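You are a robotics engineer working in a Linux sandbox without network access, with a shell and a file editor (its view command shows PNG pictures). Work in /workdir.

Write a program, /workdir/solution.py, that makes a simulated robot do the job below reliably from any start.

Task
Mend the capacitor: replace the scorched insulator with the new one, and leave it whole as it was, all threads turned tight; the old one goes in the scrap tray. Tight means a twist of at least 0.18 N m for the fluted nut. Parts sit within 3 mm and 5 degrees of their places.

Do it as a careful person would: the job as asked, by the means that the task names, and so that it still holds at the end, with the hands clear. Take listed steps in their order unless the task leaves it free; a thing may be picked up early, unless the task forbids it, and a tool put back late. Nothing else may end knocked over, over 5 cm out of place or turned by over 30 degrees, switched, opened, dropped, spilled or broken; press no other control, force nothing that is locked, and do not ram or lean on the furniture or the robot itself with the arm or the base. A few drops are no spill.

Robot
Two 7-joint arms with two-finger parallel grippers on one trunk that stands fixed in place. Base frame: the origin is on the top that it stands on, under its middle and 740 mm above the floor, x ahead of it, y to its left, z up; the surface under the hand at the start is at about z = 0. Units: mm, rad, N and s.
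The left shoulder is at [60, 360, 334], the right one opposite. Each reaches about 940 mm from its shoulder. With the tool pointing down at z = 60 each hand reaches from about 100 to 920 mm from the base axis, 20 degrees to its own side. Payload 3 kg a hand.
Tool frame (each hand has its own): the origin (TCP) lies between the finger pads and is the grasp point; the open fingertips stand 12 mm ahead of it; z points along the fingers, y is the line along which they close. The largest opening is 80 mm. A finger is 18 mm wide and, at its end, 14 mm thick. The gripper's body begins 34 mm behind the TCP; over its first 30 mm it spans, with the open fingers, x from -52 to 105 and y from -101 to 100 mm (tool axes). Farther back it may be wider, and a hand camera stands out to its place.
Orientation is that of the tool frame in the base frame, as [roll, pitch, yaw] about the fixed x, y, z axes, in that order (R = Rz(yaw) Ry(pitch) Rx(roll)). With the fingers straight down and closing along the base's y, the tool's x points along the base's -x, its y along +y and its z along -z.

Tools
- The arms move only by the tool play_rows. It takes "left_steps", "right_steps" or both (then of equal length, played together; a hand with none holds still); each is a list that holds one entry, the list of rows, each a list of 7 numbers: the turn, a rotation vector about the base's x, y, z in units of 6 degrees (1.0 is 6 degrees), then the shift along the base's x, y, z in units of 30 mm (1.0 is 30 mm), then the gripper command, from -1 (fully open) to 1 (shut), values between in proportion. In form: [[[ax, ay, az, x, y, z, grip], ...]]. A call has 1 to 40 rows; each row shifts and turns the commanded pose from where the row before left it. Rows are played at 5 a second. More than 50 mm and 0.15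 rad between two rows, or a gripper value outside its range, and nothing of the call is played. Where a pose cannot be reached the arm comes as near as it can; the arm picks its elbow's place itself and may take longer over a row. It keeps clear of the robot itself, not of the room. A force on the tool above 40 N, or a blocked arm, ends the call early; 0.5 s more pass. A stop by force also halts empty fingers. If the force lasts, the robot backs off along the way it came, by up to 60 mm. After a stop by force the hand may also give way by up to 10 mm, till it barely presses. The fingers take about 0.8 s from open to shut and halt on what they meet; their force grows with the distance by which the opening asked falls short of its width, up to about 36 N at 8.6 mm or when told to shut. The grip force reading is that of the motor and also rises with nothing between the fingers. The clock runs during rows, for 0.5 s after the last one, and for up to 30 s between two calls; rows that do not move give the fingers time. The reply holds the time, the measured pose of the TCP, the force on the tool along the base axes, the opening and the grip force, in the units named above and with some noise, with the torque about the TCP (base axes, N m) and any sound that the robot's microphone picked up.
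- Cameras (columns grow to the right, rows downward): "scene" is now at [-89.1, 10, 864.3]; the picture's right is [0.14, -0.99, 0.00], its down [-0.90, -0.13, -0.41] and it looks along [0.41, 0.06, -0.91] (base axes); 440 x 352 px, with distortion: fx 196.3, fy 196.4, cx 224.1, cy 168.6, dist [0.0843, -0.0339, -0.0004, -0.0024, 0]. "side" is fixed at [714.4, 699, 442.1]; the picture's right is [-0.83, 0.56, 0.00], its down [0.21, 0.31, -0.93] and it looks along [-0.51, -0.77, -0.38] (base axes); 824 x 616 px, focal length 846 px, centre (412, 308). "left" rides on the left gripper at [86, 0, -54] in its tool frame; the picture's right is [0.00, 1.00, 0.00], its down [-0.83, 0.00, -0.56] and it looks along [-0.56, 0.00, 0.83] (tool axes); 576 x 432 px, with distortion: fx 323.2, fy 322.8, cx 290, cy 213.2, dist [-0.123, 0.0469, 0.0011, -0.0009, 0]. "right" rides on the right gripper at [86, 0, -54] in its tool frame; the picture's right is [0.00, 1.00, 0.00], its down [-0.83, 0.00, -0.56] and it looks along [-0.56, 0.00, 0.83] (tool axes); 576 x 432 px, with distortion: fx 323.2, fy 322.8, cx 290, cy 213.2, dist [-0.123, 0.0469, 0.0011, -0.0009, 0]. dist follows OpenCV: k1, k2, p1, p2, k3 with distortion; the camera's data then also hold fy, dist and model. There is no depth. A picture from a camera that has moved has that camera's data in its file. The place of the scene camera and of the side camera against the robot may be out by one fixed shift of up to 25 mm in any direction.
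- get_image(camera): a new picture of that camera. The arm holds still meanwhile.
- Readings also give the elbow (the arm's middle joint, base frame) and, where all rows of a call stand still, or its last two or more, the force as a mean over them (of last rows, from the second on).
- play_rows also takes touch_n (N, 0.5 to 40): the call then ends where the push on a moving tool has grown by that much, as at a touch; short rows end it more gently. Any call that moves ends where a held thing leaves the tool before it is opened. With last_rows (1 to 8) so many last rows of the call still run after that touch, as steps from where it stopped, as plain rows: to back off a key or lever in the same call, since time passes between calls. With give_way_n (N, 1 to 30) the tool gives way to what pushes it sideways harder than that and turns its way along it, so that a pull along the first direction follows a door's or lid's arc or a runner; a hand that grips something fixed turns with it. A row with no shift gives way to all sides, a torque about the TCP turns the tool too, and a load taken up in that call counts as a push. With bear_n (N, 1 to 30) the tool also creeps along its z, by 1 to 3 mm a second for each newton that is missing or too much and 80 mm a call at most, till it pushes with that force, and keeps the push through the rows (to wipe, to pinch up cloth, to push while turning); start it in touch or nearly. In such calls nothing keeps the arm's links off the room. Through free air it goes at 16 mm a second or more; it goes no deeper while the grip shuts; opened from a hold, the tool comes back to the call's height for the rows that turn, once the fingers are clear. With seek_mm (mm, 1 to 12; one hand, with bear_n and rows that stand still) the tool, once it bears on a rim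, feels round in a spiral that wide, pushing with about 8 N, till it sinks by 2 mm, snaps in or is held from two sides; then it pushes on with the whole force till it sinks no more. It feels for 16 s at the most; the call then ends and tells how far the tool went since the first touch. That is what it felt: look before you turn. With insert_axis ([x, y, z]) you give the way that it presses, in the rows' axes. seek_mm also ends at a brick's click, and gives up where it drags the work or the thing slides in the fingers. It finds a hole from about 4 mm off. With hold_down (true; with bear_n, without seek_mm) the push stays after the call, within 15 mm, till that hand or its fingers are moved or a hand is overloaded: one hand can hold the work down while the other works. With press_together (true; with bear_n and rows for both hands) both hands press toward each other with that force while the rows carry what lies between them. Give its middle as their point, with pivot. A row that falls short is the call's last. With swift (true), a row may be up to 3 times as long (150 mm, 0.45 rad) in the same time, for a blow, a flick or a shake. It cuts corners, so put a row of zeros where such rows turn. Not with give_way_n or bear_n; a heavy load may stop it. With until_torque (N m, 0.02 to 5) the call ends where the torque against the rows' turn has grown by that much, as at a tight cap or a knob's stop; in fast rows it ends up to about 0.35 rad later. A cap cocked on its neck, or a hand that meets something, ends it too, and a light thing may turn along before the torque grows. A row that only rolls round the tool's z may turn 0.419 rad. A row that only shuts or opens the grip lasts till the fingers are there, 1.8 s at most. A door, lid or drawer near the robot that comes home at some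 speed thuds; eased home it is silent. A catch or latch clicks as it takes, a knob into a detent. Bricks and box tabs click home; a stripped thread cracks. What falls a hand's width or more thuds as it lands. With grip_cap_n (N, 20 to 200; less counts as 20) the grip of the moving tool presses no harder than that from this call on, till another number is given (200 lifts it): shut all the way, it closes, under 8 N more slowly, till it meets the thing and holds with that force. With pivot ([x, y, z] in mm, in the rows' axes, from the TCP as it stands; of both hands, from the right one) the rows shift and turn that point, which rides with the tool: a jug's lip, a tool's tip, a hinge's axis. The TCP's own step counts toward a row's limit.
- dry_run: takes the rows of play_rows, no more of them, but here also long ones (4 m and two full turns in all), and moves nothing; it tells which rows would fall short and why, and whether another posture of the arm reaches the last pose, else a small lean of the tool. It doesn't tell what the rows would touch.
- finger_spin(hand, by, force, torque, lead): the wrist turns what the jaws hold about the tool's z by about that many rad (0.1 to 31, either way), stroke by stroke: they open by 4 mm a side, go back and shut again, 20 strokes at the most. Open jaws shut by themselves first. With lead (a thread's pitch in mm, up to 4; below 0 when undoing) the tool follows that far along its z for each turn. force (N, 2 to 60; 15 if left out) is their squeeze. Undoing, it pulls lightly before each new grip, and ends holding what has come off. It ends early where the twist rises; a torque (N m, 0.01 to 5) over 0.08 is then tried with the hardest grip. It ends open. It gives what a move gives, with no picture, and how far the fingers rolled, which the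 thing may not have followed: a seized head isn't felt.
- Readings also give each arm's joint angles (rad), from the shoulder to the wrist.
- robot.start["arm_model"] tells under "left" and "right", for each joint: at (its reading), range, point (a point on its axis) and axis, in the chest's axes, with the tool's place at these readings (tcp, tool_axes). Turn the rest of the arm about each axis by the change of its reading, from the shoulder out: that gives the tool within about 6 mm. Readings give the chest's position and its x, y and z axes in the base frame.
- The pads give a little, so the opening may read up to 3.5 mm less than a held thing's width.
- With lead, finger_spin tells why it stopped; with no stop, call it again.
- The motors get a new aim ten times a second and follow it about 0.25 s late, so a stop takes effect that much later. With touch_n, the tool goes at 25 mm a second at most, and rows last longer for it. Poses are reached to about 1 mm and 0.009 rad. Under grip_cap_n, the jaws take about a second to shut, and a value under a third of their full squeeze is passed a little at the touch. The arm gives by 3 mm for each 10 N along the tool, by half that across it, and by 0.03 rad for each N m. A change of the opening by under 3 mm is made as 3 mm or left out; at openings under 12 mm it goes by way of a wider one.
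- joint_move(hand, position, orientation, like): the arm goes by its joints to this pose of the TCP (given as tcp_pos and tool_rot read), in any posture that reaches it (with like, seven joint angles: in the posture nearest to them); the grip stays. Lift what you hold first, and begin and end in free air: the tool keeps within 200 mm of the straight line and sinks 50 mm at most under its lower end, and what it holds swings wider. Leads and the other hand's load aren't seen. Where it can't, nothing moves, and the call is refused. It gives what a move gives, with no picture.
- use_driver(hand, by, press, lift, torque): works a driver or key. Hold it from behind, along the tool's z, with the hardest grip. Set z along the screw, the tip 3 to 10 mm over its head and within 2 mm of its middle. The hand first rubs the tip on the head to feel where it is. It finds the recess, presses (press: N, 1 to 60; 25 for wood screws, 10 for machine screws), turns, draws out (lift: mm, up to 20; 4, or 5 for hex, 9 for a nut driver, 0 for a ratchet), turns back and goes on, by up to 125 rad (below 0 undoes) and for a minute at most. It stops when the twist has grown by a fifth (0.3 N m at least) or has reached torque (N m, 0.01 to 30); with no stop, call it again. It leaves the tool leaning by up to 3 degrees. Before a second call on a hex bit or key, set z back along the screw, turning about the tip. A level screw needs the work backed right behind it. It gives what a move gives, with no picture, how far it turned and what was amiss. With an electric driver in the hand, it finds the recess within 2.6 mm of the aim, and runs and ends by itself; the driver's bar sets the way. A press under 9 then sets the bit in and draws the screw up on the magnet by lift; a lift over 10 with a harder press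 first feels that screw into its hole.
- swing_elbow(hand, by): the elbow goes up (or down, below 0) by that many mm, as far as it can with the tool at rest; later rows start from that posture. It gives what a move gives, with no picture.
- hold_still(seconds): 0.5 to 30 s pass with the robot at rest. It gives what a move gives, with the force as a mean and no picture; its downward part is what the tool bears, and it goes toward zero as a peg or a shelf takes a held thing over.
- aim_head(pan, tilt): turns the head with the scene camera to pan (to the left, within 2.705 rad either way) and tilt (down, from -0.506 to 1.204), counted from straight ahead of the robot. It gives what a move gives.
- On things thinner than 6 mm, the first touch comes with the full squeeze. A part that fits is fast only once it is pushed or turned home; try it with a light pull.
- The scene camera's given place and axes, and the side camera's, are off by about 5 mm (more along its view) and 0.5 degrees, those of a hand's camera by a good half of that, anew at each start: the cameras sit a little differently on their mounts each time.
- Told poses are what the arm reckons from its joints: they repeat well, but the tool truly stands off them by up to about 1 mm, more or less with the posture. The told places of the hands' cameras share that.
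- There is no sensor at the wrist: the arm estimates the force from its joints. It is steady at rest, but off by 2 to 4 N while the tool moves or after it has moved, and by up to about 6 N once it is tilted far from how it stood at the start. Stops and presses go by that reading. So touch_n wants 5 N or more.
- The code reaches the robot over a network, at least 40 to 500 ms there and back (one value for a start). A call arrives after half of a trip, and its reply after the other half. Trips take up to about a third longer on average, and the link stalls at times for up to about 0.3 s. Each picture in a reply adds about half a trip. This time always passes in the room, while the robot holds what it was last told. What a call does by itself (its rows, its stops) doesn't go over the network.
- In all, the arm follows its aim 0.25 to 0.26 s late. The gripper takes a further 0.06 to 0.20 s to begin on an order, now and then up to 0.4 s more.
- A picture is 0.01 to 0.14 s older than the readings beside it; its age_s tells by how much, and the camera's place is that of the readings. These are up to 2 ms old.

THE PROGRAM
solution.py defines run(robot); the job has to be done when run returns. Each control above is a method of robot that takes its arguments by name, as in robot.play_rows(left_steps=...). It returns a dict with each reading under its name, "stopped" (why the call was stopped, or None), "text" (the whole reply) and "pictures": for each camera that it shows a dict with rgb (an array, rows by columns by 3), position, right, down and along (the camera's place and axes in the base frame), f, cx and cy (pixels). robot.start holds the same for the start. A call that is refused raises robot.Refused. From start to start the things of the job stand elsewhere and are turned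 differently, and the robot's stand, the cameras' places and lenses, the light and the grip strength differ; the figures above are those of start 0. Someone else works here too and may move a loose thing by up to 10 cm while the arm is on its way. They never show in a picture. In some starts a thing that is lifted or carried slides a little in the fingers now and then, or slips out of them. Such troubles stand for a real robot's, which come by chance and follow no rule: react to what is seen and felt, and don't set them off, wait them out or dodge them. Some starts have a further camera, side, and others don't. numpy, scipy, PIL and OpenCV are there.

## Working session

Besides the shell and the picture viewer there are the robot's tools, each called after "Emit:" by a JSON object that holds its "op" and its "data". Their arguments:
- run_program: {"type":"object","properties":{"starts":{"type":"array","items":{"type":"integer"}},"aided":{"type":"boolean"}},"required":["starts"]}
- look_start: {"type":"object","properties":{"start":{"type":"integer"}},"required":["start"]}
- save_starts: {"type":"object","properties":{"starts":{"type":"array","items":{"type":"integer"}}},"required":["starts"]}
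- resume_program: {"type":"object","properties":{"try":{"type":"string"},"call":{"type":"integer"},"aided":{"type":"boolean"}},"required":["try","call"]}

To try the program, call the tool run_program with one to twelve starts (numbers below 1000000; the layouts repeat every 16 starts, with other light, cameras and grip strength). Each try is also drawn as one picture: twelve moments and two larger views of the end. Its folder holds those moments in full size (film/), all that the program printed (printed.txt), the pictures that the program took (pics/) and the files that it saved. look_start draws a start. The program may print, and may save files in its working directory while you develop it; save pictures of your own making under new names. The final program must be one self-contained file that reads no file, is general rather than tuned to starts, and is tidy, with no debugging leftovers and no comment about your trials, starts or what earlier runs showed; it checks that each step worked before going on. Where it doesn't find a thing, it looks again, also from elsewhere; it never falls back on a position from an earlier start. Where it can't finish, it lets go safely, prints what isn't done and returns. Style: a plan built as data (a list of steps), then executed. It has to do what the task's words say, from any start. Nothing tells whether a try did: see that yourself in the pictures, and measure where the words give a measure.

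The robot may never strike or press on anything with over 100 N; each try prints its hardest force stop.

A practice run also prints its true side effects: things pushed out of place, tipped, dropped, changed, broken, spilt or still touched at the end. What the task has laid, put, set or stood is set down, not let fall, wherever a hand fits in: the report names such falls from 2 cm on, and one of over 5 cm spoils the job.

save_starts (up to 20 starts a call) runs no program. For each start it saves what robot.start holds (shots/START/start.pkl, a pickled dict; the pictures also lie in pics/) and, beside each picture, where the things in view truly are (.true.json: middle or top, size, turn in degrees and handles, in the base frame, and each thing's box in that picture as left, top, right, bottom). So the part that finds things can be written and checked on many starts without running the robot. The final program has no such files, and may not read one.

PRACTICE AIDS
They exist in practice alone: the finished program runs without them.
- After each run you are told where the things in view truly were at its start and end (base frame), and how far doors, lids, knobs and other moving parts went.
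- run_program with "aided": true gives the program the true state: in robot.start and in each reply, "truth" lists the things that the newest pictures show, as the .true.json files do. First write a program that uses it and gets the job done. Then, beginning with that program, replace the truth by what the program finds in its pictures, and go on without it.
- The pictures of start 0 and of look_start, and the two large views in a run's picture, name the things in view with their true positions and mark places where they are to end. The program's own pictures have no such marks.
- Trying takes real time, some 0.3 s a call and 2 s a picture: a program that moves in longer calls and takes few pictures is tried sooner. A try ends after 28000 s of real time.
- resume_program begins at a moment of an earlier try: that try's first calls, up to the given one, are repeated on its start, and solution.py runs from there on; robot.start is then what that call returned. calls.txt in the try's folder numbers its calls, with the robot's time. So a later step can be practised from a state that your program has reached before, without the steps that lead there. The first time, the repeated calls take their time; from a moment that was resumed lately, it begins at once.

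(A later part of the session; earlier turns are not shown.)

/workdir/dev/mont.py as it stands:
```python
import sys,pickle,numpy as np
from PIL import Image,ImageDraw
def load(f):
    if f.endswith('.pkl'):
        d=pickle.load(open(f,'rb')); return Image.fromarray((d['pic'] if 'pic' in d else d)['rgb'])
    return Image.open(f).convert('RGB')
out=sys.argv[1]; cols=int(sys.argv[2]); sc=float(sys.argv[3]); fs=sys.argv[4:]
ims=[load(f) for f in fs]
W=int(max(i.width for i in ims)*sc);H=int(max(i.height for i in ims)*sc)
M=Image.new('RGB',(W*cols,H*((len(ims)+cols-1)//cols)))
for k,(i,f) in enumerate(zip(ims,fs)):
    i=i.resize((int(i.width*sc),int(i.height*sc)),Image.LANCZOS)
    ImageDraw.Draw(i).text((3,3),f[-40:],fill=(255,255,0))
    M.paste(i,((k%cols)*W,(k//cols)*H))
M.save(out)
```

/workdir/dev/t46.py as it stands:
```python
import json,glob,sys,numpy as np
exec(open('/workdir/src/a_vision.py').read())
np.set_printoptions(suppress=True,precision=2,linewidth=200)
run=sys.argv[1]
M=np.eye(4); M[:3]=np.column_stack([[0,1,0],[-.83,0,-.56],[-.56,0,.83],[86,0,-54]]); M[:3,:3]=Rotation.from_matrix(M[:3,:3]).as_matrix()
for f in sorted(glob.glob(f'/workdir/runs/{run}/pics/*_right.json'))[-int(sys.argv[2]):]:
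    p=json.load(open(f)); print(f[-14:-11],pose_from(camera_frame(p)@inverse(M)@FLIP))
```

```bash
cd /workdir && ls runs/055_start540 && head -3 runs/055_start540/calls.txt; python3 - <<'EOF'
L=[l.split() for l in open('/workdir/runs/054_start540/calls.txt')]
t=0; out=[]
for n,s,_,name in L[:537]:
    d=float(s)-t; t=float(s)
    if name=='dry_run': continue
    if name=='get_image': out.append('\n[%s]'%n)
    else: out.append(('J' if name=='joint_move' else 'F' if name=='finger_spin' else '')+'%.1f'%d)
print(' '.join(out))
EOF
python3 dev/t46.py 054_start540 200 | awk 'NR>14 && NR<84 {gsub(/[\[\]]/," "); printf "%s:%.0f,%.0f,%.0f,%.1f  ", $1,$2,$3,$4,$5} END{print ""}'
```

```text
calls.txt
film
film.png
printed.txt
solution.py
1 1.2 s play_rows
2 2.9 s play_rows
3 11.3 s play_rows
1.2 1.7 8.4 J2.2 2.9 
[8] 2.4 
[12] 3.3 
[16] 3.2 
[20] 2.2 
[24] 3.3 
[28] 2.6 
[32] 7.3 J1.6 
[37] 3.2 
[41] 3.1 
[45] 3.2 
[49] 3.3 
[53] 2.5 J1.8 
[58] 2.9 
[62] 3.3 
[66] 1.3 3.9 
[71] 1.4 3.1 
[74] 1.0 2.0 1.4 1.1 3.2 1.1 1.0 1.7 1.6 
[86] 1.4 1.9 
[91] 1.4 3.1 
[94] 1.0 0.8 2.0 1.5 
[101] 2.0 0.8 1.1 4.0 2.0 3.2 0.9 1.2 3.2 1.1 
[112] 3.4 0.8 1.1 3.2 1.1 3.2 0.9 1.0 4.0 2.0 
[123] 3.4 0.9 1.0 3.3 1.0 3.2 1.3 3.2 1.0 
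[133] 3.4 0.8 0.9 1.2 3.3 1.3 1.0 1.5 3.2 1.2 3.3 1.5 0.8 1.3 
[148] 3.4 0.8 1.3 3.3 2.1 1.6 
[155] 1.3 3.2 
[160] 2.3 1.8 1.0 1.1 1.4 1.5 0.9 1.6 2.5 J1.8 
[173] 1.4 3.0 
[176] 0.9 2.1 1.4 
[182] 3.0 0.9 1.2 3.3 1.2 3.2 0.9 1.0 3.3 1.0 
[193] 3.3 0.9 1.2 3.4 1.0 3.2 0.9 1.2 3.3 1.6 
[204] 3.3 0.9 1.2 3.3 1.0 3.3 0.8 1.2 3.3 1.0 
[215] 3.4 0.9 1.0 3.3 1.4 0.8 1.1 3.2 1.2 3.3 1.4 0.9 1.0 
[229] 3.4 0.8 1.1 3.2 2.1 1.6 
[236] 1.2 3.3 
[241] 2.4 2.2 1.1 1.0 1.5 1.4 1.3 0.9 1.8 3.2 
[254] 1.4 3.0 
[257] 0.9 2.1 1.4 1.1 2.8 
[263] 1.2 2.7 
[268] 2.3 1.9 1.0 1.1 1.4 1.5 1.2 1.1 1.8 2.3 
[281] 1.4 3.0 
[284] 0.9 2.1 1.4 1.3 3.2 
[290] 1.3 5.8 
[295] 2.3 2.2 1.0 1.1 1.0 1.5 1.3 1.4 1.3 2.4 
[308] 1.3 3.1 
[311] 1.0 2.0 1.4 1.8 3.4 
[317] 1.3 3.2 
[323] 2.2 
[327] 2.4 2.1 1.0 1.5 1.3 1.5 1.2 2.1 J1.9 
[339] 
[340] 1.1 2.2 
[345] 1.4 3.0 
[348] 1.0 2.0 1.4 1.8 2.0 
[354] 1.3 2.8 
[360] 2.1 
[364] 1.2 2.8 1.9 1.9 1.1 0.8 2.1 
[372] 1.2 2.3 
[377] 1.3 3.1 
[380] 0.9 2.1 1.4 1.3 2.0 
[386] 2.0 5.5 J1.8 
[393] 1.9 
[397] 1.2 2.3 1.8 1.7 1.9 1.1 0.8 1.8 
[406] 1.1 2.3 
[411] 1.3 3.0 
[414] 0.9 2.1 1.4 1.3 2.0 
[420] 1.5 2.1 
[426] 2.1 
[430] 1.1 2.8 1.5 1.9 1.0 1.9 
[437] 1.4 2.7 
[442] 1.3 3.1 
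[445] 1.0 0.8 2.0 1.5 1.4 2.1 
[452] 1.7 2.6 
[458] 2.3 
[462] 1.2 0.9 0.8 2.3 1.3 3.3 1.5 1.0 1.5 0.8 1.6 
[476] 1.4 3.0 
[479] 0.9 2.1 1.4 
[485] 1.4 0.8 1.3 0.8 3.2 1.1 3.3 0.9 1.0 0.8 3.3 1.8 
[498] 3.4 0.8 1.1 0.8 3.2 1.7 3.2 0.9 1.2 3.3 1.6 
[510] 3.4 0.8 0.9 1.2 3.3 1.0 3.2 0.9 1.4 3.3 1.0 
[522] 3.3 0.9 1.0 3.3 1.0 3.2 0.9 1.2 3.3 1.0 
[533] 3.4 0.9 F7.5 
[537]
074:333,-45,230,-0.6  078:342,-105,229,0.9  085:217,227,167,1.3  088:217,224,112,1.3  103:228,170,169,1.3  108:247,253,179,1.6  112:246,254,124,1.6  120:247,254,84,1.6  133:247,254,86,-2.1  146:248,253,87,-2.1  158:247,254,89,-2.1  175:247,254,89,-2.1  183:247,253,115,-2.1  189:162,28,58,-2.6  203:226,156,180,-2.6  206:226,156,124,-2.6  213:226,156,85,-2.6  225:227,156,86,-2.1  237:226,155,87,-2.1  250:226,156,88,-2.1  265:226,156,90,-2.1  273:226,155,116,-2.1  278:342,233,58,3.1  292:237,205,167,-1.8  295:236,205,111,-1.8  301:236,205,115,-1.8  307:368,137,57,-2.5  320:237,205,168,-1.8  324:237,204,112,-1.8  330:236,205,122,-1.8  335:103,160,65,1.5  349:236,205,147,1.4  352:236,204,92,1.4  359:236,205,106,1.3  365:265,-95,150,1.6  369:370,-68,61,1.6  381:370,-95,180,1.6  383:370,-95,180,1.6  388:252,-37,120,1.7  391:252,-38,65,1.7  397:252,-38,50,1.7  403:333,158,149,1.4  407:237,206,109,1.4  416:237,206,150,1.4  421:103,160,114,1.5  424:103,161,60,1.5  431:103,161,44,1.5  438:344,206,150,-1.8  442:236,205,125,-1.8  451:236,205,150,-1.8  457:367,137,108,-2.5  460:367,136,53,-2.5  466:367,137,38,-2.5  472:343,185,149,-2.0  476:236,206,119,-1.8  484:236,205,149,-1.8  489:163,28,108,-2.4  492:163,28,53,-2.4  499:163,28,39,-2.4  505:309,126,149,-2.6  509:249,255,119,-2.6  524:248,253,186,-2.6  527:248,253,130,-2.6  533:248,254,90,-2.6  547:247,253,88,-0.2  559:247,254,86,-0.2  572:247,254,85,-0.2  583:247,254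,84,-0.2  588:248,253,84,2.2  
```

```bash
cd /workdir && printf 'def run(robot):\n    print(robot.start["stopped"])\n    print([l for l in robot.start["text"].split("\\n") if not l.startswith(("left", "chest"))])\n' > solution.py
```

```text
(no output)
```

Emit:
{"op": "resume_program", "data": {"try": "054_start540", "call": 236}}

```text
start 540: the program ran to its end; ended at 350 s after 0 calls; force stops 1, the hardest at 40 N; side effects: hc nut1 is still touched; picture: runs/056_start540/film.png
truly, at the start (base frame, mm): capacitor chassis middle [218.0, 224.0, 46.0], turned -102.0 degrees; stand-off middle [229.0, 273.0, 28.0], turned -102.0 degrees; stand-off middle [207.0, 175.0, 28.0], turned -102.0 degrees; new insulator middle [253.0, -39.0, 25.0], turned -85.0 degrees; terminal plate middle [218.0, 224.0, 72.0], turned -102.0 degrees; clamp bridge middle [218.0, 224.0, 64.0], turned -102.0 degrees; fluted nut middle [229.0, 273.0, 76.0], turned -102.0 degrees; fluted nut middle [207.0, 175.0, 76.0], turned -102.0 degrees; scorched insulator middle [218.0, 224.0, 50.0], turned -102.0 degrees; scrap top [370.0, -70.0, 4.0], turned -90.0 degrees; leaflet middle [567.0, 106.0, 133.0], turned -81.0 degrees; spares carton middle [650.0, 700.0, 85.0], turned -93.0 degrees; plate rest middle [240.0, 450.0, 11.0], turned -90.0 degrees; scrap tray middle [370.0, -70.0, 18.0], turned -90.0 degrees
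truly, at the end (base frame, mm): capacitor chassis middle [237.0, 204.0, 46.0], turned -102.0 degrees; stand-off middle [248.0, 253.0, 28.0], turned -102.0 degrees; stand-off middle [227.0, 156.0, 28.0], turned -102.0 degrees; new insulator middle [253.0, -39.0, 25.0], turned -85.0 degrees; terminal plate middle [237.0, 204.0, 72.0], turned -102.0 degrees; clamp bridge middle [237.0, 204.0, 64.0], turned -102.0 degrees; fluted nut middle [163.0, 28.0, 7.0], turned -24.0 degrees; fluted nut middle [227.0, 156.0, 109.0], turned 9.0 degrees; scorched insulator middle [237.0, 204.0, 51.0], turned -102.0 degrees; scrap top [370.0, -70.0, 4.0], turned -90.0 degrees; insulator rest middle [253.0, -39.0, 11.0], turned -85.0 degrees; scrap tray middle [370.0, -70.0, 18.0], turned -90.0 degrees; plate rest middle [240.0, 450.0, 11.0], turned -90.0 degrees; leaflet middle [567.0, 106.0, 133.0], turned -81.0 degrees
None
['taken']
```

```bash
cd /workdir && cp solution.py dev/peek.py && cp dev/final_053.py solution.py && cmp solution.py dev/final_053.py && echo restored
```

```text
restored
```

```bash
cd /workdir && cp dev/peek.py solution.py && sed -n '102,108p;119,123p' runs/054_start540/calls.txt
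```

```text
102 129.6 s play_rows
103 130.4 s play_rows
104 131.5 s play_rows
105 135.5 s play_rows
106 137.5 s play_rows
107 140.7 s play_rows
108 141.6 s play_rows
119 160.9 s play_rows
120 161.9 s play_rows
121 165.9 s play_rows
122 167.9 s play_rows
123 168.0 s get_image
```

Emit:
{"op": "resume_program", "data": {"try": "054_start540", "call": 106}}

```text
start 540: the program ran to its end; ended at 138 s after 0 calls; force stops 0; side effects: none; picture: runs/057_start540/film.png
truly, at the start (base frame, mm): capacitor chassis middle [218.0, 224.0, 46.0], turned -102.0 degrees; stand-off middle [229.0, 273.0, 28.0], turned -102.0 degrees; stand-off middle [207.0, 175.0, 28.0], turned -102.0 degrees; new insulator middle [253.0, -39.0, 25.0], turned -85.0 degrees; terminal plate middle [218.0, 224.0, 72.0], turned -102.0 degrees; clamp bridge middle [218.0, 224.0, 64.0], turned -102.0 degrees; fluted nut middle [229.0, 273.0, 76.0], turned -102.0 degrees; fluted nut middle [207.0, 175.0, 76.0], turned -102.0 degrees; scorched insulator middle [218.0, 224.0, 50.0], turned -102.0 degrees; scrap top [370.0, -70.0, 4.0], turned -90.0 degrees; leaflet middle [567.0, 106.0, 133.0], turned -81.0 degrees; spares carton middle [650.0, 700.0, 85.0], turned -93.0 degrees; plate rest middle [240.0, 450.0, 11.0], turned -90.0 degrees; scrap tray middle [370.0, -70.0, 18.0], turned -90.0 degrees
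truly, at the end (base frame, mm): capacitor chassis middle [237.0, 205.0, 46.0], turned -102.0 degrees; stand-off middle [248.0, 253.0, 28.0], turned -102.0 degrees; stand-off middle [227.0, 156.0, 28.0], turned -102.0 degrees; new insulator middle [253.0, -39.0, 25.0], turned -85.0 degrees; terminal plate middle [237.0, 205.0, 72.0], turned -102.0 degrees; clamp bridge middle [237.0, 205.0, 64.0], turned -102.0 degrees; fluted nut middle [248.0, 253.0, 77.0], turned 150.0 degrees; fluted nut middle [227.0, 156.0, 76.0], turned -102.0 degrees; scorched insulator middle [237.0, 205.0, 50.0], turned -102.0 degrees; scrap top [370.0, -70.0, 4.0], turned -90.0 degrees; plate rest middle [240.0, 450.0, 11.0], turned -90.0 degrees; insulator rest middle [253.0, -39.0, 11.0], turned -85.0 degrees; leaflet middle [567.0, 106.0, 133.0], turned -81.0 degrees; scrap tray middle [370.0, -70.0, 18.0], turned -90.0 degrees
None
['clock: 137.5', 'right_tcp_pos: [248.1, 253.3, 86.3]', 'right_tool_rot: [-3.142, 0.0, 1.074]', 'right_ft_force: [-0.8, 0.2, 1.2]', 'right_mean force: [-1.41, 0.94, -1.08]', 'right_torque: [-0.05, -0.02, 0.07]', 'right_width: 35.6', 'right_finger_force: 0.0', 'right_joint angles: [0.883, 0.672, 0.415, 1.84, -0.394, 0.712, -2.695]', 'right_elbow: [197.0, -140.9, 534.0]', "right joints allow a turn about the tool's z of: [5.411, -1.222]"]
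```

```bash
cd /workdir && cp dev/final_053.py solution.py && cmp solution.py dev/final_053.py && echo restored
```

```text
restored
```

```bash
cd /workdir && cp dev/peek.py solution.py && sed -n '156,175p' runs/054_start540/calls.txt | awk '{printf "%s %s %s | ", $1,$2,$4} END{print ""}'
```

```text
156 224.7 dry_run | 157 224.8 dry_run | 158 226.1 play_rows | 159 229.3 play_rows | 160 229.5 get_image | 161 231.8 play_rows | 162 233.6 play_rows | 163 234.6 play_rows | 164 235.7 play_rows | 165 237.1 play_rows | 166 238.6 play_rows | 167 238.9 dry_run | 168 239.8 play_rows | 169 240.0 dry_run | 170 241.6 play_rows | 171 244.1 play_rows | 172 245.9 joint_move | 173 246.0 get_image | 174 247.4 play_rows | 175 250.4 play_rows | 
```

Emit:
{"op": "resume_program", "data": {"try": "054_start540", "call": 154}}

```text
start 540: the program ran to its end; ended at 224 s after 0 calls; force stops 0; side effects: hc nut0 is still touched; picture: runs/058_start540/film.png
truly, at the start (base frame, mm): capacitor chassis middle [218.0, 224.0, 46.0], turned -102.0 degrees; stand-off middle [229.0, 273.0, 28.0], turned -102.0 degrees; stand-off middle [207.0, 175.0, 28.0], turned -102.0 degrees; new insulator middle [253.0, -39.0, 25.0], turned -85.0 degrees; terminal plate middle [218.0, 224.0, 72.0], turned -102.0 degrees; clamp bridge middle [218.0, 224.0, 64.0], turned -102.0 degrees; fluted nut middle [229.0, 273.0, 76.0], turned -102.0 degrees; fluted nut middle [207.0, 175.0, 76.0], turned -102.0 degrees; scorched insulator middle [218.0, 224.0, 50.0], turned -102.0 degrees; scrap top [370.0, -70.0, 4.0], turned -90.0 degrees; leaflet middle [567.0, 106.0, 133.0], turned -81.0 degrees; spares carton middle [650.0, 700.0, 85.0], turned -93.0 degrees; plate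 rest middle [240.0, 450.0, 11.0], turned -90.0 degrees; scrap tray middle [370.0, -70.0, 18.0], turned -90.0 degrees
truly, at the end (base frame, mm): capacitor chassis middle [237.0, 204.0, 46.0], turned -102.0 degrees; stand-off middle [248.0, 253.0, 28.0], turned -102.0 degrees; stand-off middle [227.0, 156.0, 28.0], turned -102.0 degrees; new insulator middle [253.0, -39.0, 25.0], turned -85.0 degrees; terminal plate middle [237.0, 204.0, 72.0], turned -102.0 degrees; clamp bridge middle [237.0, 204.0, 64.0], turned -102.0 degrees; fluted nut middle [248.0, 253.0, 108.0], turned 7.0 degrees; fluted nut middle [227.0, 156.0, 76.0], turned -102.0 degrees; scorched insulator middle [237.0, 204.0, 50.0], turned -102.0 degrees; scrap top [370.0, -70.0, 4.0], turned -90.0 degrees; plate rest middle [240.0, 450.0, 11.0], turned -90.0 degrees; insulator rest middle [253.0, -39.0, 11.0], turned -85.0 degrees; leaflet middle [567.0, 106.0, 133.0], turned -81.0 degrees; scrap tray middle [370.0, -70.0, 18.0], turned -90.0 degrees
None
['clock: 223.8', 'right_tcp_pos: [247.8, 252.8, 115.4]', 'right_tool_rot: [-3.142, 0.0, 1.075]', 'right_ft_force: [-1.7, 0.9, -1.7]', 'right_torque: [-0.11, -0.06, -0.04]', 'right_width: 24.8', 'right_finger_force: 34.0', 'right_joint angles: [0.838, 0.625, 0.471, 1.847, -0.394, 0.764, -2.695]', 'right_elbow: [196.0, -153.0, 547.1]', "right joints allow a turn about the tool's z of: [5.411, -1.222]"]
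```

```bash
cd /workdir && cp dev/final_053.py solution.py && cmp solution.py dev/final_053.py && echo restored
```

```text
restored
```

```bash
cd /workdir && cp dev/peek.py solution.py
```

```text
(no output)
```

Emit:
{"op": "resume_program", "data": {"try": "054_start540", "call": 172}}

```text
start 540: the program ran to its end; ended at 246 s after 0 calls; force stops 0; side effects: none; picture: runs/059_start540/film.png
truly, at the start (base frame, mm): capacitor chassis middle [218.0, 224.0, 46.0], turned -102.0 degrees; stand-off middle [229.0, 273.0, 28.0], turned -102.0 degrees; stand-off middle [207.0, 175.0, 28.0], turned -102.0 degrees; new insulator middle [253.0, -39.0, 25.0], turned -85.0 degrees; terminal plate middle [218.0, 224.0, 72.0], turned -102.0 degrees; clamp bridge middle [218.0, 224.0, 64.0], turned -102.0 degrees; fluted nut middle [229.0, 273.0, 76.0], turned -102.0 degrees; fluted nut middle [207.0, 175.0, 76.0], turned -102.0 degrees; scorched insulator middle [218.0, 224.0, 50.0], turned -102.0 degrees; scrap top [370.0, -70.0, 4.0], turned -90.0 degrees; leaflet middle [567.0, 106.0, 133.0], turned -81.0 degrees; spares carton middle [650.0, 700.0, 85.0], turned -93.0 degrees; plate rest middle [240.0, 450.0, 11.0], turned -90.0 degrees; scrap tray middle [370.0, -70.0, 18.0], turned -90.0 degrees
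truly, at the end (base frame, mm): capacitor chassis middle [237.0, 204.0, 46.0], turned -102.0 degrees; stand-off middle [248.0, 253.0, 28.0], turned -102.0 degrees; stand-off middle [227.0, 156.0, 28.0], turned -102.0 degrees; new insulator middle [253.0, -39.0, 25.0], turned -85.0 degrees; terminal plate middle [237.0, 204.0, 72.0], turned -102.0 degrees; clamp bridge middle [237.0, 204.0, 64.0], turned -102.0 degrees; fluted nut middle [163.0, 28.0, 7.0], turned -21.0 degrees; fluted nut middle [227.0, 156.0, 76.0], turned -102.0 degrees; scorched insulator middle [237.0, 204.0, 50.0], turned -102.0 degrees; scrap top [370.0, -70.0, 4.0], turned -90.0 degrees; insulator rest middle [253.0, -39.0, 11.0], turned -85.0 degrees; scrap tray middle [370.0, -70.0, 18.0], turned -90.0 degrees; plate rest middle [240.0, 450.0, 11.0], turned -90.0 degrees; leaflet middle [567.0, 106.0, 133.0], turned -81.0 degrees
None
['clock: 246.0', 'right_tcp_pos: [226.4, 155.0, 180.3]', 'right_tool_rot: [-3.14, 0.004, 0.511]', 'right_ft_force: [-1.5, -0.8, -0.2]', 'right_torque: [-0.03, -0.11, 0.05]', 'right_width: 38.3', 'right_finger_force: 0.0', 'right_joint angles: [1.279, 0.197, -0.021, 2.243, 0.014, 0.702, -2.405]', 'right_elbow: [103.0, -224.0, 628.1]']
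```

```bash
cd /workdir && cp dev/final_053.py solution.py && cmp solution.py dev/final_053.py && echo restored
```

```text
restored
```

```bash
cd /workdir && cp dev/peek.py solution.py
```

```text
(no output)
```

Emit:
{"op": "resume_program", "data": {"try": "054_start540", "call": 203}}

```text
start 540: the program ran to its end; ended at 295 s after 0 calls; force stops 0; side effects: none; picture: runs/060_start540/film.png
truly, at the start (base frame, mm): capacitor chassis middle [218.0, 224.0, 46.0], turned -102.0 degrees; stand-off middle [229.0, 273.0, 28.0], turned -102.0 degrees; stand-off middle [207.0, 175.0, 28.0], turned -102.0 degrees; new insulator middle [253.0, -39.0, 25.0], turned -85.0 degrees; terminal plate middle [218.0, 224.0, 72.0], turned -102.0 degrees; clamp bridge middle [218.0, 224.0, 64.0], turned -102.0 degrees; fluted nut middle [229.0, 273.0, 76.0], turned -102.0 degrees; fluted nut middle [207.0, 175.0, 76.0], turned -102.0 degrees; scorched insulator middle [218.0, 224.0, 50.0], turned -102.0 degrees; scrap top [370.0, -70.0, 4.0], turned -90.0 degrees; leaflet middle [567.0, 106.0, 133.0], turned -81.0 degrees; spares carton middle [650.0, 700.0, 85.0], turned -93.0 degrees; plate rest middle [240.0, 450.0, 11.0], turned -90.0 degrees; scrap tray middle [370.0, -70.0, 18.0], turned -90.0 degrees
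truly, at the end (base frame, mm): capacitor chassis middle [237.0, 204.0, 46.0], turned -102.0 degrees; stand-off middle [248.0, 253.0, 28.0], turned -102.0 degrees; stand-off middle [227.0, 156.0, 28.0], turned -102.0 degrees; new insulator middle [253.0, -39.0, 25.0], turned -85.0 degrees; terminal plate middle [237.0, 204.0, 72.0], turned -102.0 degrees; clamp bridge middle [237.0, 204.0, 64.0], turned -102.0 degrees; fluted nut middle [163.0, 28.0, 7.0], turned -21.0 degrees; fluted nut middle [227.0, 156.0, 79.0], turned -171.0 degrees; scorched insulator middle [237.0, 204.0, 51.0], turned -102.0 degrees; scrap top [370.0, -70.0, 4.0], turned -90.0 degrees; insulator rest middle [253.0, -39.0, 11.0], turned -85.0 degrees; scrap tray middle [370.0, -70.0, 18.0], turned -90.0 degrees; plate rest middle [240.0, 450.0, 11.0], turned -90.0 degrees; leaflet middle [567.0, 106.0, 133.0], turned -81.0 degrees
None
['clock: 294.6', 'right_tcp_pos: [227.3, 155.4, 87.5]', 'right_tool_rot: [-3.138, 0.0, 1.07]', 'right_ft_force: [-2.1, 2.0, 1.4]', 'right_mean force: [-2.82, 1.2, 1.08]', 'right_torque: [-0.25, -0.23, 0.1]', 'right_width: 35.6', 'right_finger_force: 0.0', 'right_joint angles: [1.126, 0.403, 0.122, 2.246, -0.094, 0.497, -2.89]', 'right_elbow: [137.0, -175.9, 593.0]', "right joints allow a turn about the tool's z of: [5.585, -1.396]"]
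```

```bash
cd /workdir && cp dev/final_053.py solution.py && cmp solution.py dev/final_053.py && echo restored
```

```text
restored
```

```bash
cd /workdir && cp dev/peek.py solution.py
```

```text
(no output)
```

Emit:
{"op": "resume_program", "data": {"try": "054_start540", "call": 220}}

```text
start 540: the program ran to its end; ended at 324 s after 0 calls; force stops 0; side effects: hc nut1 is still touched; picture: runs/061_start540/film.png
truly, at the start (base frame, mm): capacitor chassis middle [218.0, 224.0, 46.0], turned -102.0 degrees; stand-off middle [229.0, 273.0, 28.0], turned -102.0 degrees; stand-off middle [207.0, 175.0, 28.0], turned -102.0 degrees; new insulator middle [253.0, -39.0, 25.0], turned -85.0 degrees; terminal plate middle [218.0, 224.0, 72.0], turned -102.0 degrees; clamp bridge middle [218.0, 224.0, 64.0], turned -102.0 degrees; fluted nut middle [229.0, 273.0, 76.0], turned -102.0 degrees; fluted nut middle [207.0, 175.0, 76.0], turned -102.0 degrees; scorched insulator middle [218.0, 224.0, 50.0], turned -102.0 degrees; scrap top [370.0, -70.0, 4.0], turned -90.0 degrees; leaflet middle [567.0, 106.0, 133.0], turned -81.0 degrees; spares carton middle [650.0, 700.0, 85.0], turned -93.0 degrees; plate rest middle [240.0, 450.0, 11.0], turned -90.0 degrees; scrap tray middle [370.0, -70.0, 18.0], turned -90.0 degrees
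truly, at the end (base frame, mm): capacitor chassis middle [237.0, 204.0, 46.0], turned -102.0 degrees; stand-off middle [248.0, 253.0, 28.0], turned -102.0 degrees; stand-off middle [227.0, 155.0, 28.0], turned -102.0 degrees; new insulator middle [253.0, -39.0, 25.0], turned -85.0 degrees; terminal plate middle [237.0, 204.0, 72.0], turned -102.0 degrees; clamp bridge middle [237.0, 204.0, 64.0], turned -102.0 degrees; fluted nut middle [163.0, 28.0, 7.0], turned -21.0 degrees; fluted nut middle [227.0, 155.0, 82.0], turned -135.0 degrees; scorched insulator middle [237.0, 204.0, 51.0], turned -102.0 degrees; scrap top [370.0, -70.0, 4.0], turned -90.0 degrees; insulator rest middle [253.0, -39.0, 11.0], turned -85.0 degrees; scrap tray middle [370.0, -70.0, 18.0], turned -90.0 degrees; plate rest middle [240.0, 450.0, 11.0], turned -90.0 degrees; leaflet middle [567.0, 106.0, 133.0], turned -81.0 degrees
stopped in row 5 (right hand): the force on the tool changed by as much as was asked; the commanded pose now lies on the row's line, as far along as the tool got
['clock: 324.3', 'right_tcp_pos: [226.4, 155.2, 90.1]', 'right_tool_rot: [-3.14, 0.0, 1.075]', 'right_ft_force: [-1.6, -0.8, -0.7]', 'right_torque: [-0.08, -0.01, -0.01]', 'right_width: 24.1', 'right_finger_force: 34.0', 'right_joint angles: [1.129, 0.394, 0.122, 2.25, -0.096, 0.501, -2.892]', 'right_elbow: [135.0, -177.0, 594.1]', "right joints allow a turn about the tool's z of: [5.585, -1.396]", "stopped in row 5 (right hand): the force on the tool changed by as much as was asked; the commanded pose now lies on the row's line, as far along as the tool got"]
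```

```bash
cd /workdir && cp dev/final_053.py solution.py && cmp solution.py dev/final_053.py && echo restored
```

```text
restored
```

```bash
cd /workdir && cp dev/peek.py solution.py
```

```text
(no output)
```

Emit:
{"op": "resume_program", "data": {"try": "054_start540", "call": 226}}

```text
start 540: the program ran to its end; ended at 336 s after 0 calls; force stops 0; side effects: hc nut1 is still touched; picture: runs/062_start540/film.png
truly, at the start (base frame, mm): capacitor chassis middle [218.0, 224.0, 46.0], turned -102.0 degrees; stand-off middle [229.0, 273.0, 28.0], turned -102.0 degrees; stand-off middle [207.0, 175.0, 28.0], turned -102.0 degrees; new insulator middle [253.0, -39.0, 25.0], turned -85.0 degrees; terminal plate middle [218.0, 224.0, 72.0], turned -102.0 degrees; clamp bridge middle [218.0, 224.0, 64.0], turned -102.0 degrees; fluted nut middle [229.0, 273.0, 76.0], turned -102.0 degrees; fluted nut middle [207.0, 175.0, 76.0], turned -102.0 degrees; scorched insulator middle [218.0, 224.0, 50.0], turned -102.0 degrees; scrap top [370.0, -70.0, 4.0], turned -90.0 degrees; leaflet middle [567.0, 106.0, 133.0], turned -81.0 degrees; spares carton middle [650.0, 700.0, 85.0], turned -93.0 degrees; plate rest middle [240.0, 450.0, 11.0], turned -90.0 degrees; scrap tray middle [370.0, -70.0, 18.0], turned -90.0 degrees
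truly, at the end (base frame, mm): capacitor chassis middle [237.0, 204.0, 46.0], turned -102.0 degrees; stand-off middle [248.0, 253.0, 28.0], turned -102.0 degrees; stand-off middle [227.0, 155.0, 28.0], turned -102.0 degrees; new insulator middle [253.0, -39.0, 25.0], turned -85.0 degrees; terminal plate middle [237.0, 204.0, 72.0], turned -102.0 degrees; clamp bridge middle [237.0, 204.0, 64.0], turned -102.0 degrees; fluted nut middle [163.0, 28.0, 7.0], turned -21.0 degrees; fluted nut middle [227.0, 155.0, 83.0], turned 117.0 degrees; scorched insulator middle [237.0, 204.0, 51.0], turned -102.0 degrees; scrap top [370.0, -70.0, 4.0], turned -90.0 degrees; insulator rest middle [253.0, -39.0, 11.0], turned -85.0 degrees; scrap tray middle [370.0, -70.0, 18.0], turned -90.0 degrees; plate rest middle [240.0, 450.0, 11.0], turned -90.0 degrees; leaflet middle [567.0, 106.0, 133.0], turned -81.0 degrees
stopped in row 4 (right hand): the force on the tool changed by as much as was asked; the commanded pose now lies on the row's line, as far along as the tool got
['clock: 335.8', 'right_tcp_pos: [226.4, 155.1, 90.3]', 'right_tool_rot: [-3.142, -0.002, 1.072]', 'right_ft_force: [-2.8, -0.7, 0.7]', 'right_torque: [-0.19, -0.11, 0.13]', 'right_width: 24.8', 'right_finger_force: 34.0', 'right_joint angles: [1.126, 0.394, 0.126, 2.25, -0.101, 0.501, -2.883]', 'right_elbow: [136.0, -178.0, 594.1]', "right joints allow a turn about the tool's z of: [5.585, -1.396]", "stopped in row 4 (right hand): the force on the tool changed by as much as was asked; the commanded pose now lies on the row's line, as far along as the tool got"]
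```

```bash
cd /workdir && cp dev/final_053.py solution.py && cmp solution.py dev/final_053.py && echo restored
```

```text
restored
```

```bash
cd /workdir && cp dev/peek.py solution.py
```

```text
(no output)
```

Emit:
{"op": "resume_program", "data": {"try": "054_start540", "call": 234}}

```text
start 540: the program ran to its end; ended at 349 s after 0 calls; force stops 0; side effects: hc nut1 is still touched; picture: runs/063_start540/film.png
truly, at the start (base frame, mm): capacitor chassis middle [218.0, 224.0, 46.0], turned -102.0 degrees; stand-off middle [229.0, 273.0, 28.0], turned -102.0 degrees; stand-off middle [207.0, 175.0, 28.0], turned -102.0 degrees; new insulator middle [253.0, -39.0, 25.0], turned -85.0 degrees; terminal plate middle [218.0, 224.0, 72.0], turned -102.0 degrees; clamp bridge middle [218.0, 224.0, 64.0], turned -102.0 degrees; fluted nut middle [229.0, 273.0, 76.0], turned -102.0 degrees; fluted nut middle [207.0, 175.0, 76.0], turned -102.0 degrees; scorched insulator middle [218.0, 224.0, 50.0], turned -102.0 degrees; scrap top [370.0, -70.0, 4.0], turned -90.0 degrees; leaflet middle [567.0, 106.0, 133.0], turned -81.0 degrees; spares carton middle [650.0, 700.0, 85.0], turned -93.0 degrees; plate rest middle [240.0, 450.0, 11.0], turned -90.0 degrees; scrap tray middle [370.0, -70.0, 18.0], turned -90.0 degrees
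truly, at the end (base frame, mm): capacitor chassis middle [237.0, 204.0, 46.0], turned -102.0 degrees; stand-off middle [248.0, 253.0, 28.0], turned -102.0 degrees; stand-off middle [227.0, 155.0, 28.0], turned -102.0 degrees; new insulator middle [253.0, -39.0, 25.0], turned -85.0 degrees; terminal plate middle [237.0, 204.0, 72.0], turned -102.0 degrees; clamp bridge middle [237.0, 204.0, 64.0], turned -102.0 degrees; fluted nut middle [163.0, 28.0, 7.0], turned -21.0 degrees; fluted nut middle [227.0, 155.0, 88.0], turned 10.0 degrees; scorched insulator middle [237.0, 204.0, 51.0], turned -102.0 degrees; scrap top [370.0, -70.0, 4.0], turned -90.0 degrees; insulator rest middle [253.0, -39.0, 11.0], turned -85.0 degrees; scrap tray middle [370.0, -70.0, 18.0], turned -90.0 degrees; plate rest middle [240.0, 450.0, 11.0], turned -90.0 degrees; leaflet middle [567.0, 106.0, 133.0], turned -81.0 degrees
None
['clock: 348.4', 'right_tcp_pos: [226.6, 154.5, 95.5]', 'right_tool_rot: [-3.14, -0.002, 1.073]', 'right_ft_force: [-1.9, 1.4, 0.0]', 'right_torque: [-0.22, -0.15, -0.05]', 'right_width: 24.4', 'right_finger_force: 34.0', 'right_joint angles: [1.115, 0.382, 0.134, 2.253, -0.101, 0.511, -2.887]', 'right_elbow: [135.0, -181.0, 597.1]', "right joints allow a turn about the tool's z of: [5.585, -1.396]"]
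```

```bash
cd /workdir && cp dev/final_053.py solution.py && cmp solution.py dev/final_053.py && echo restored
```

```text
restored
```

```bash
cd /workdir && cp dev/peek.py solution.py
```

```text
(no output)
```

Emit:
{"op": "resume_program", "data": {"try": "054_start540", "call": 235}}

```text
start 540: the program ran to its end; ended at 350 s after 0 calls; force stops 0; side effects: hc nut1 is still touched; picture: runs/064_start540/film.png
truly, at the start (base frame, mm): capacitor chassis middle [218.0, 224.0, 46.0], turned -102.0 degrees; stand-off middle [229.0, 273.0, 28.0], turned -102.0 degrees; stand-off middle [207.0, 175.0, 28.0], turned -102.0 degrees; new insulator middle [253.0, -39.0, 25.0], turned -85.0 degrees; terminal plate middle [218.0, 224.0, 72.0], turned -102.0 degrees; clamp bridge middle [218.0, 224.0, 64.0], turned -102.0 degrees; fluted nut middle [229.0, 273.0, 76.0], turned -102.0 degrees; fluted nut middle [207.0, 175.0, 76.0], turned -102.0 degrees; scorched insulator middle [218.0, 224.0, 50.0], turned -102.0 degrees; scrap top [370.0, -70.0, 4.0], turned -90.0 degrees; leaflet middle [567.0, 106.0, 133.0], turned -81.0 degrees; spares carton middle [650.0, 700.0, 85.0], turned -93.0 degrees; plate rest middle [240.0, 450.0, 11.0], turned -90.0 degrees; scrap tray middle [370.0, -70.0, 18.0], turned -90.0 degrees
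truly, at the end (base frame, mm): capacitor chassis middle [237.0, 204.0, 46.0], turned -102.0 degrees; stand-off middle [248.0, 253.0, 28.0], turned -102.0 degrees; stand-off middle [227.0, 155.0, 28.0], turned -102.0 degrees; new insulator middle [253.0, -39.0, 25.0], turned -85.0 degrees; terminal plate middle [237.0, 204.0, 72.0], turned -102.0 degrees; clamp bridge middle [237.0, 204.0, 64.0], turned -102.0 degrees; fluted nut middle [163.0, 28.0, 7.0], turned -21.0 degrees; fluted nut middle [227.0, 155.0, 108.0], turned 10.0 degrees; scorched insulator middle [237.0, 204.0, 51.0], turned -102.0 degrees; scrap top [370.0, -70.0, 4.0], turned -90.0 degrees; insulator rest middle [253.0, -39.0, 11.0], turned -85.0 degrees; scrap tray middle [370.0, -70.0, 18.0], turned -90.0 degrees; plate rest middle [240.0, 450.0, 11.0], turned -90.0 degrees; leaflet middle [567.0, 106.0, 133.0], turned -81.0 degrees
None
['clock: 350.1', 'right_tcp_pos: [227.0, 155.0, 116.0]', 'right_tool_rot: [-3.14, -0.002, 1.073]', 'right_ft_force: [-2.7, 0.4, -1.7]', 'right_torque: [-0.19, -0.21, 0.07]', 'right_width: 24.4', 'right_finger_force: 34.0', 'right_joint angles: [1.103, 0.335, 0.148, 2.255, -0.091, 0.553, -2.894]', 'right_elbow: [131.0, -193.0, 606.1]', "right joints allow a turn about the tool's z of: [5.585, -1.396]"]
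```

```bash
cd /workdir && cp dev/final_053.py solution.py && cmp solution.py dev/final_053.py && echo restored; grep -n "" runs/054_start540/calls.txt | sed -n '229,240p'; cat runs/05[6-9]_start540/calls.txt | tail -0; tail -3 runs/056_start540/calls.txt; tail -3 runs/063_start540/calls.txt
```

```text
restored
229:229 337.3 s get_image
230:230 340.7 s play_rows
231:231 341.5 s play_rows
232:232 342.6 s play_rows
233:233 345.8 s play_rows
234:234 347.9 s play_rows
235:235 349.5 s play_rows
236:236 349.6 s get_image
237:237 350.4 s dry_run
238:238 350.6 s dry_run
239:239 351.8 s play_rows
240:240 355.1 s play_rows
234 347.9 s play_rows
235 349.5 s play_rows
236 349.6 s get_image
232 343.2 s play_rows
233 346.4 s play_rows
234 348.4 s play_rows
```

```bash
cd /workdir && python3 - <<'EOF'
import numpy as np
def T(r): return np.array([0]+[float(l.split()[1]) for l in open(f'/workdir/runs/{r}_start540/calls.txt')])
a,b,c=T('054'),T('064'),T('056')
print('scratch replay differs by',np.abs(a[:len(c)]-c).max())
da,db=np.diff(a)[:235],np.diff(b)[:235]
print([(i+1,round(da[i],1),round(db[i],1)) for i in range(235) if abs(da[i]-db[i])>0.25])
EOF
P=runs/054_start540/pics && python3 dev/mont.py dev/m540.png 4 0.65 $P/{120,133,146,158,175,183,189,206,213,225,237,250,265,273}_right.png
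```

```text
scratch replay differs by 0.0
[(234, np.float64(2.1), np.float64(2.6))]
```

View /workdir/dev/m540.png

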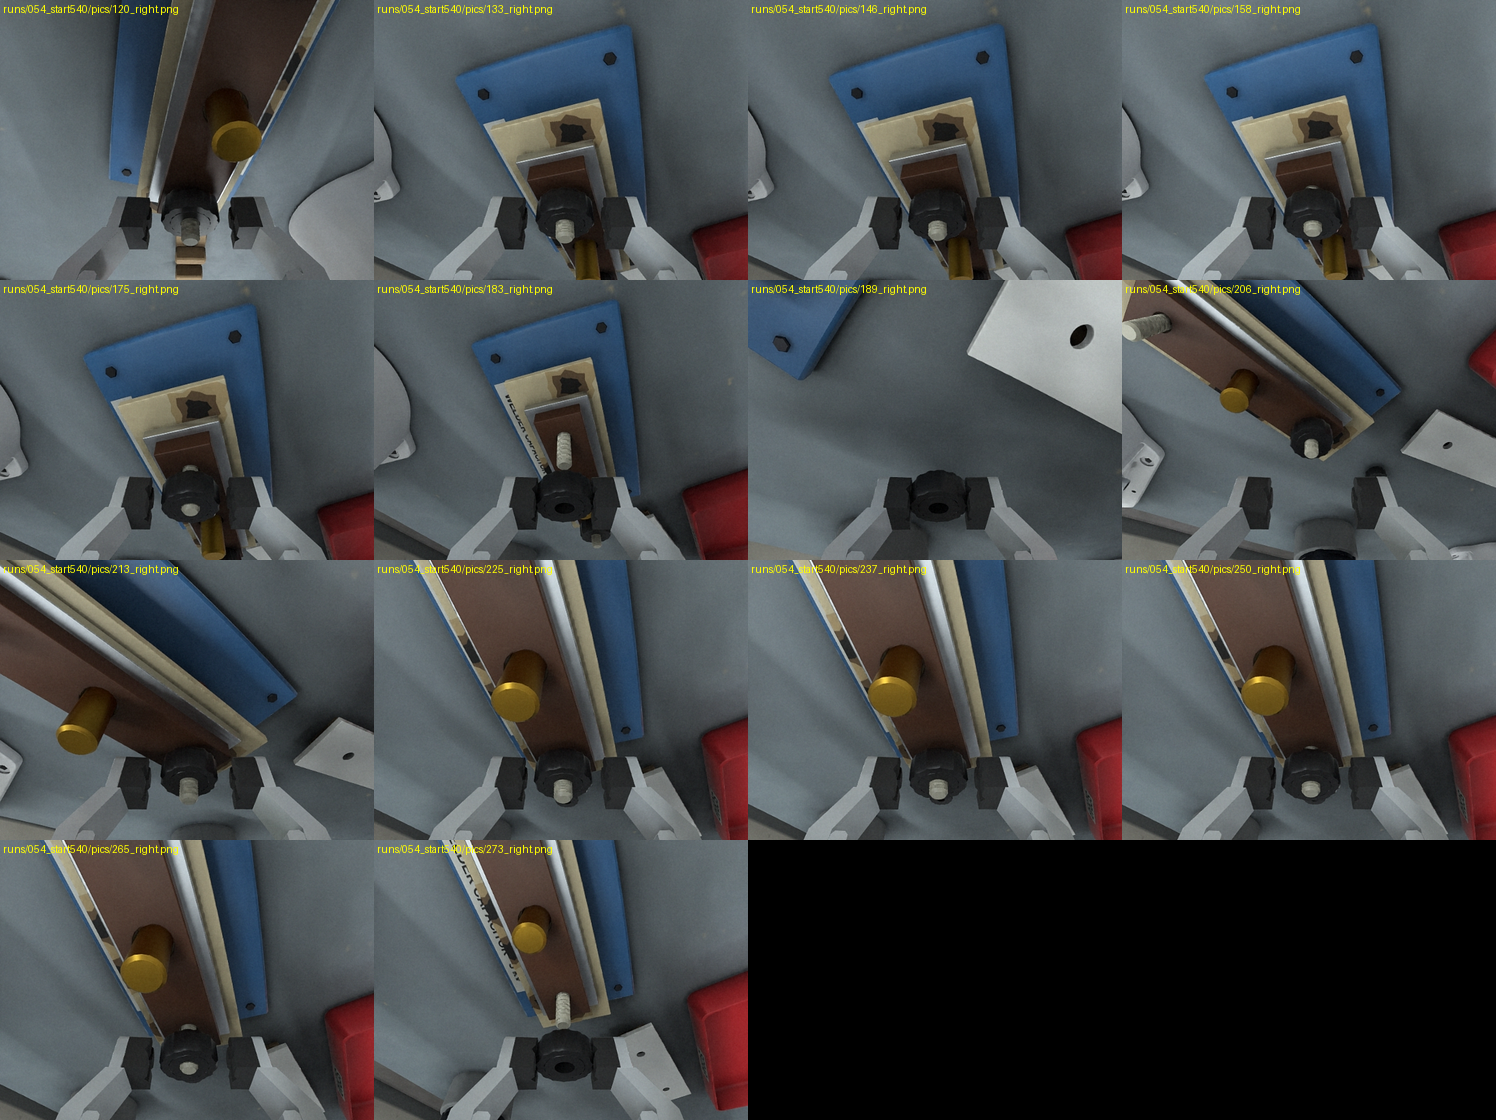

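```bash
cd /workdir && cmp solution.py dev/final_053.py && cmp solution.py runs/054_start543/solution.py && cmp solution.py runs/053_start528/solution.py && echo "same as tested" && python3 -c "import solution; print(callable(solution.run), len(solution.PLAN))" && grep -nE "open\(|truth|pickle|imwrite|\.save\(|start ?[0-9]|trial|debug|TODO" solution.py; awk 'length>120' solution.py | wc -l; for r in runs/053_* runs/054_*; do echo "$r: $(head -n -1 $r/printed.txt | tr '\n' ';')"; done; rm -rf __pycache__
```

```text
same as tested
True 22
798:    def in_the_open(self, place):
809:        out, back = self.in_the_open(self.goal), self.in_the_open(goal)
810:        detour = [self.in_the_open(place) for place in self.curve(out, back)[1:-1:2]]
2001:        self.travel(at_height(self.arm.in_the_open(self.arm.goal * LEVEL), 330))
0
runs/053_start522: 
runs/053_start528: 
runs/053_start529: 
runs/053_start530: 
runs/053_start531: 
runs/053_start532: 
runs/053_start533: 
runs/053_start534: 
runs/053_start535: 
runs/054_start536: 
runs/054_start537: 
runs/054_start538: 
runs/054_start539: 
runs/054_start540: 
runs/054_start541: 
runs/054_start542: 
runs/054_start543: take off clamp bridge: the clamp bridge slipped out of the fingers;
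```

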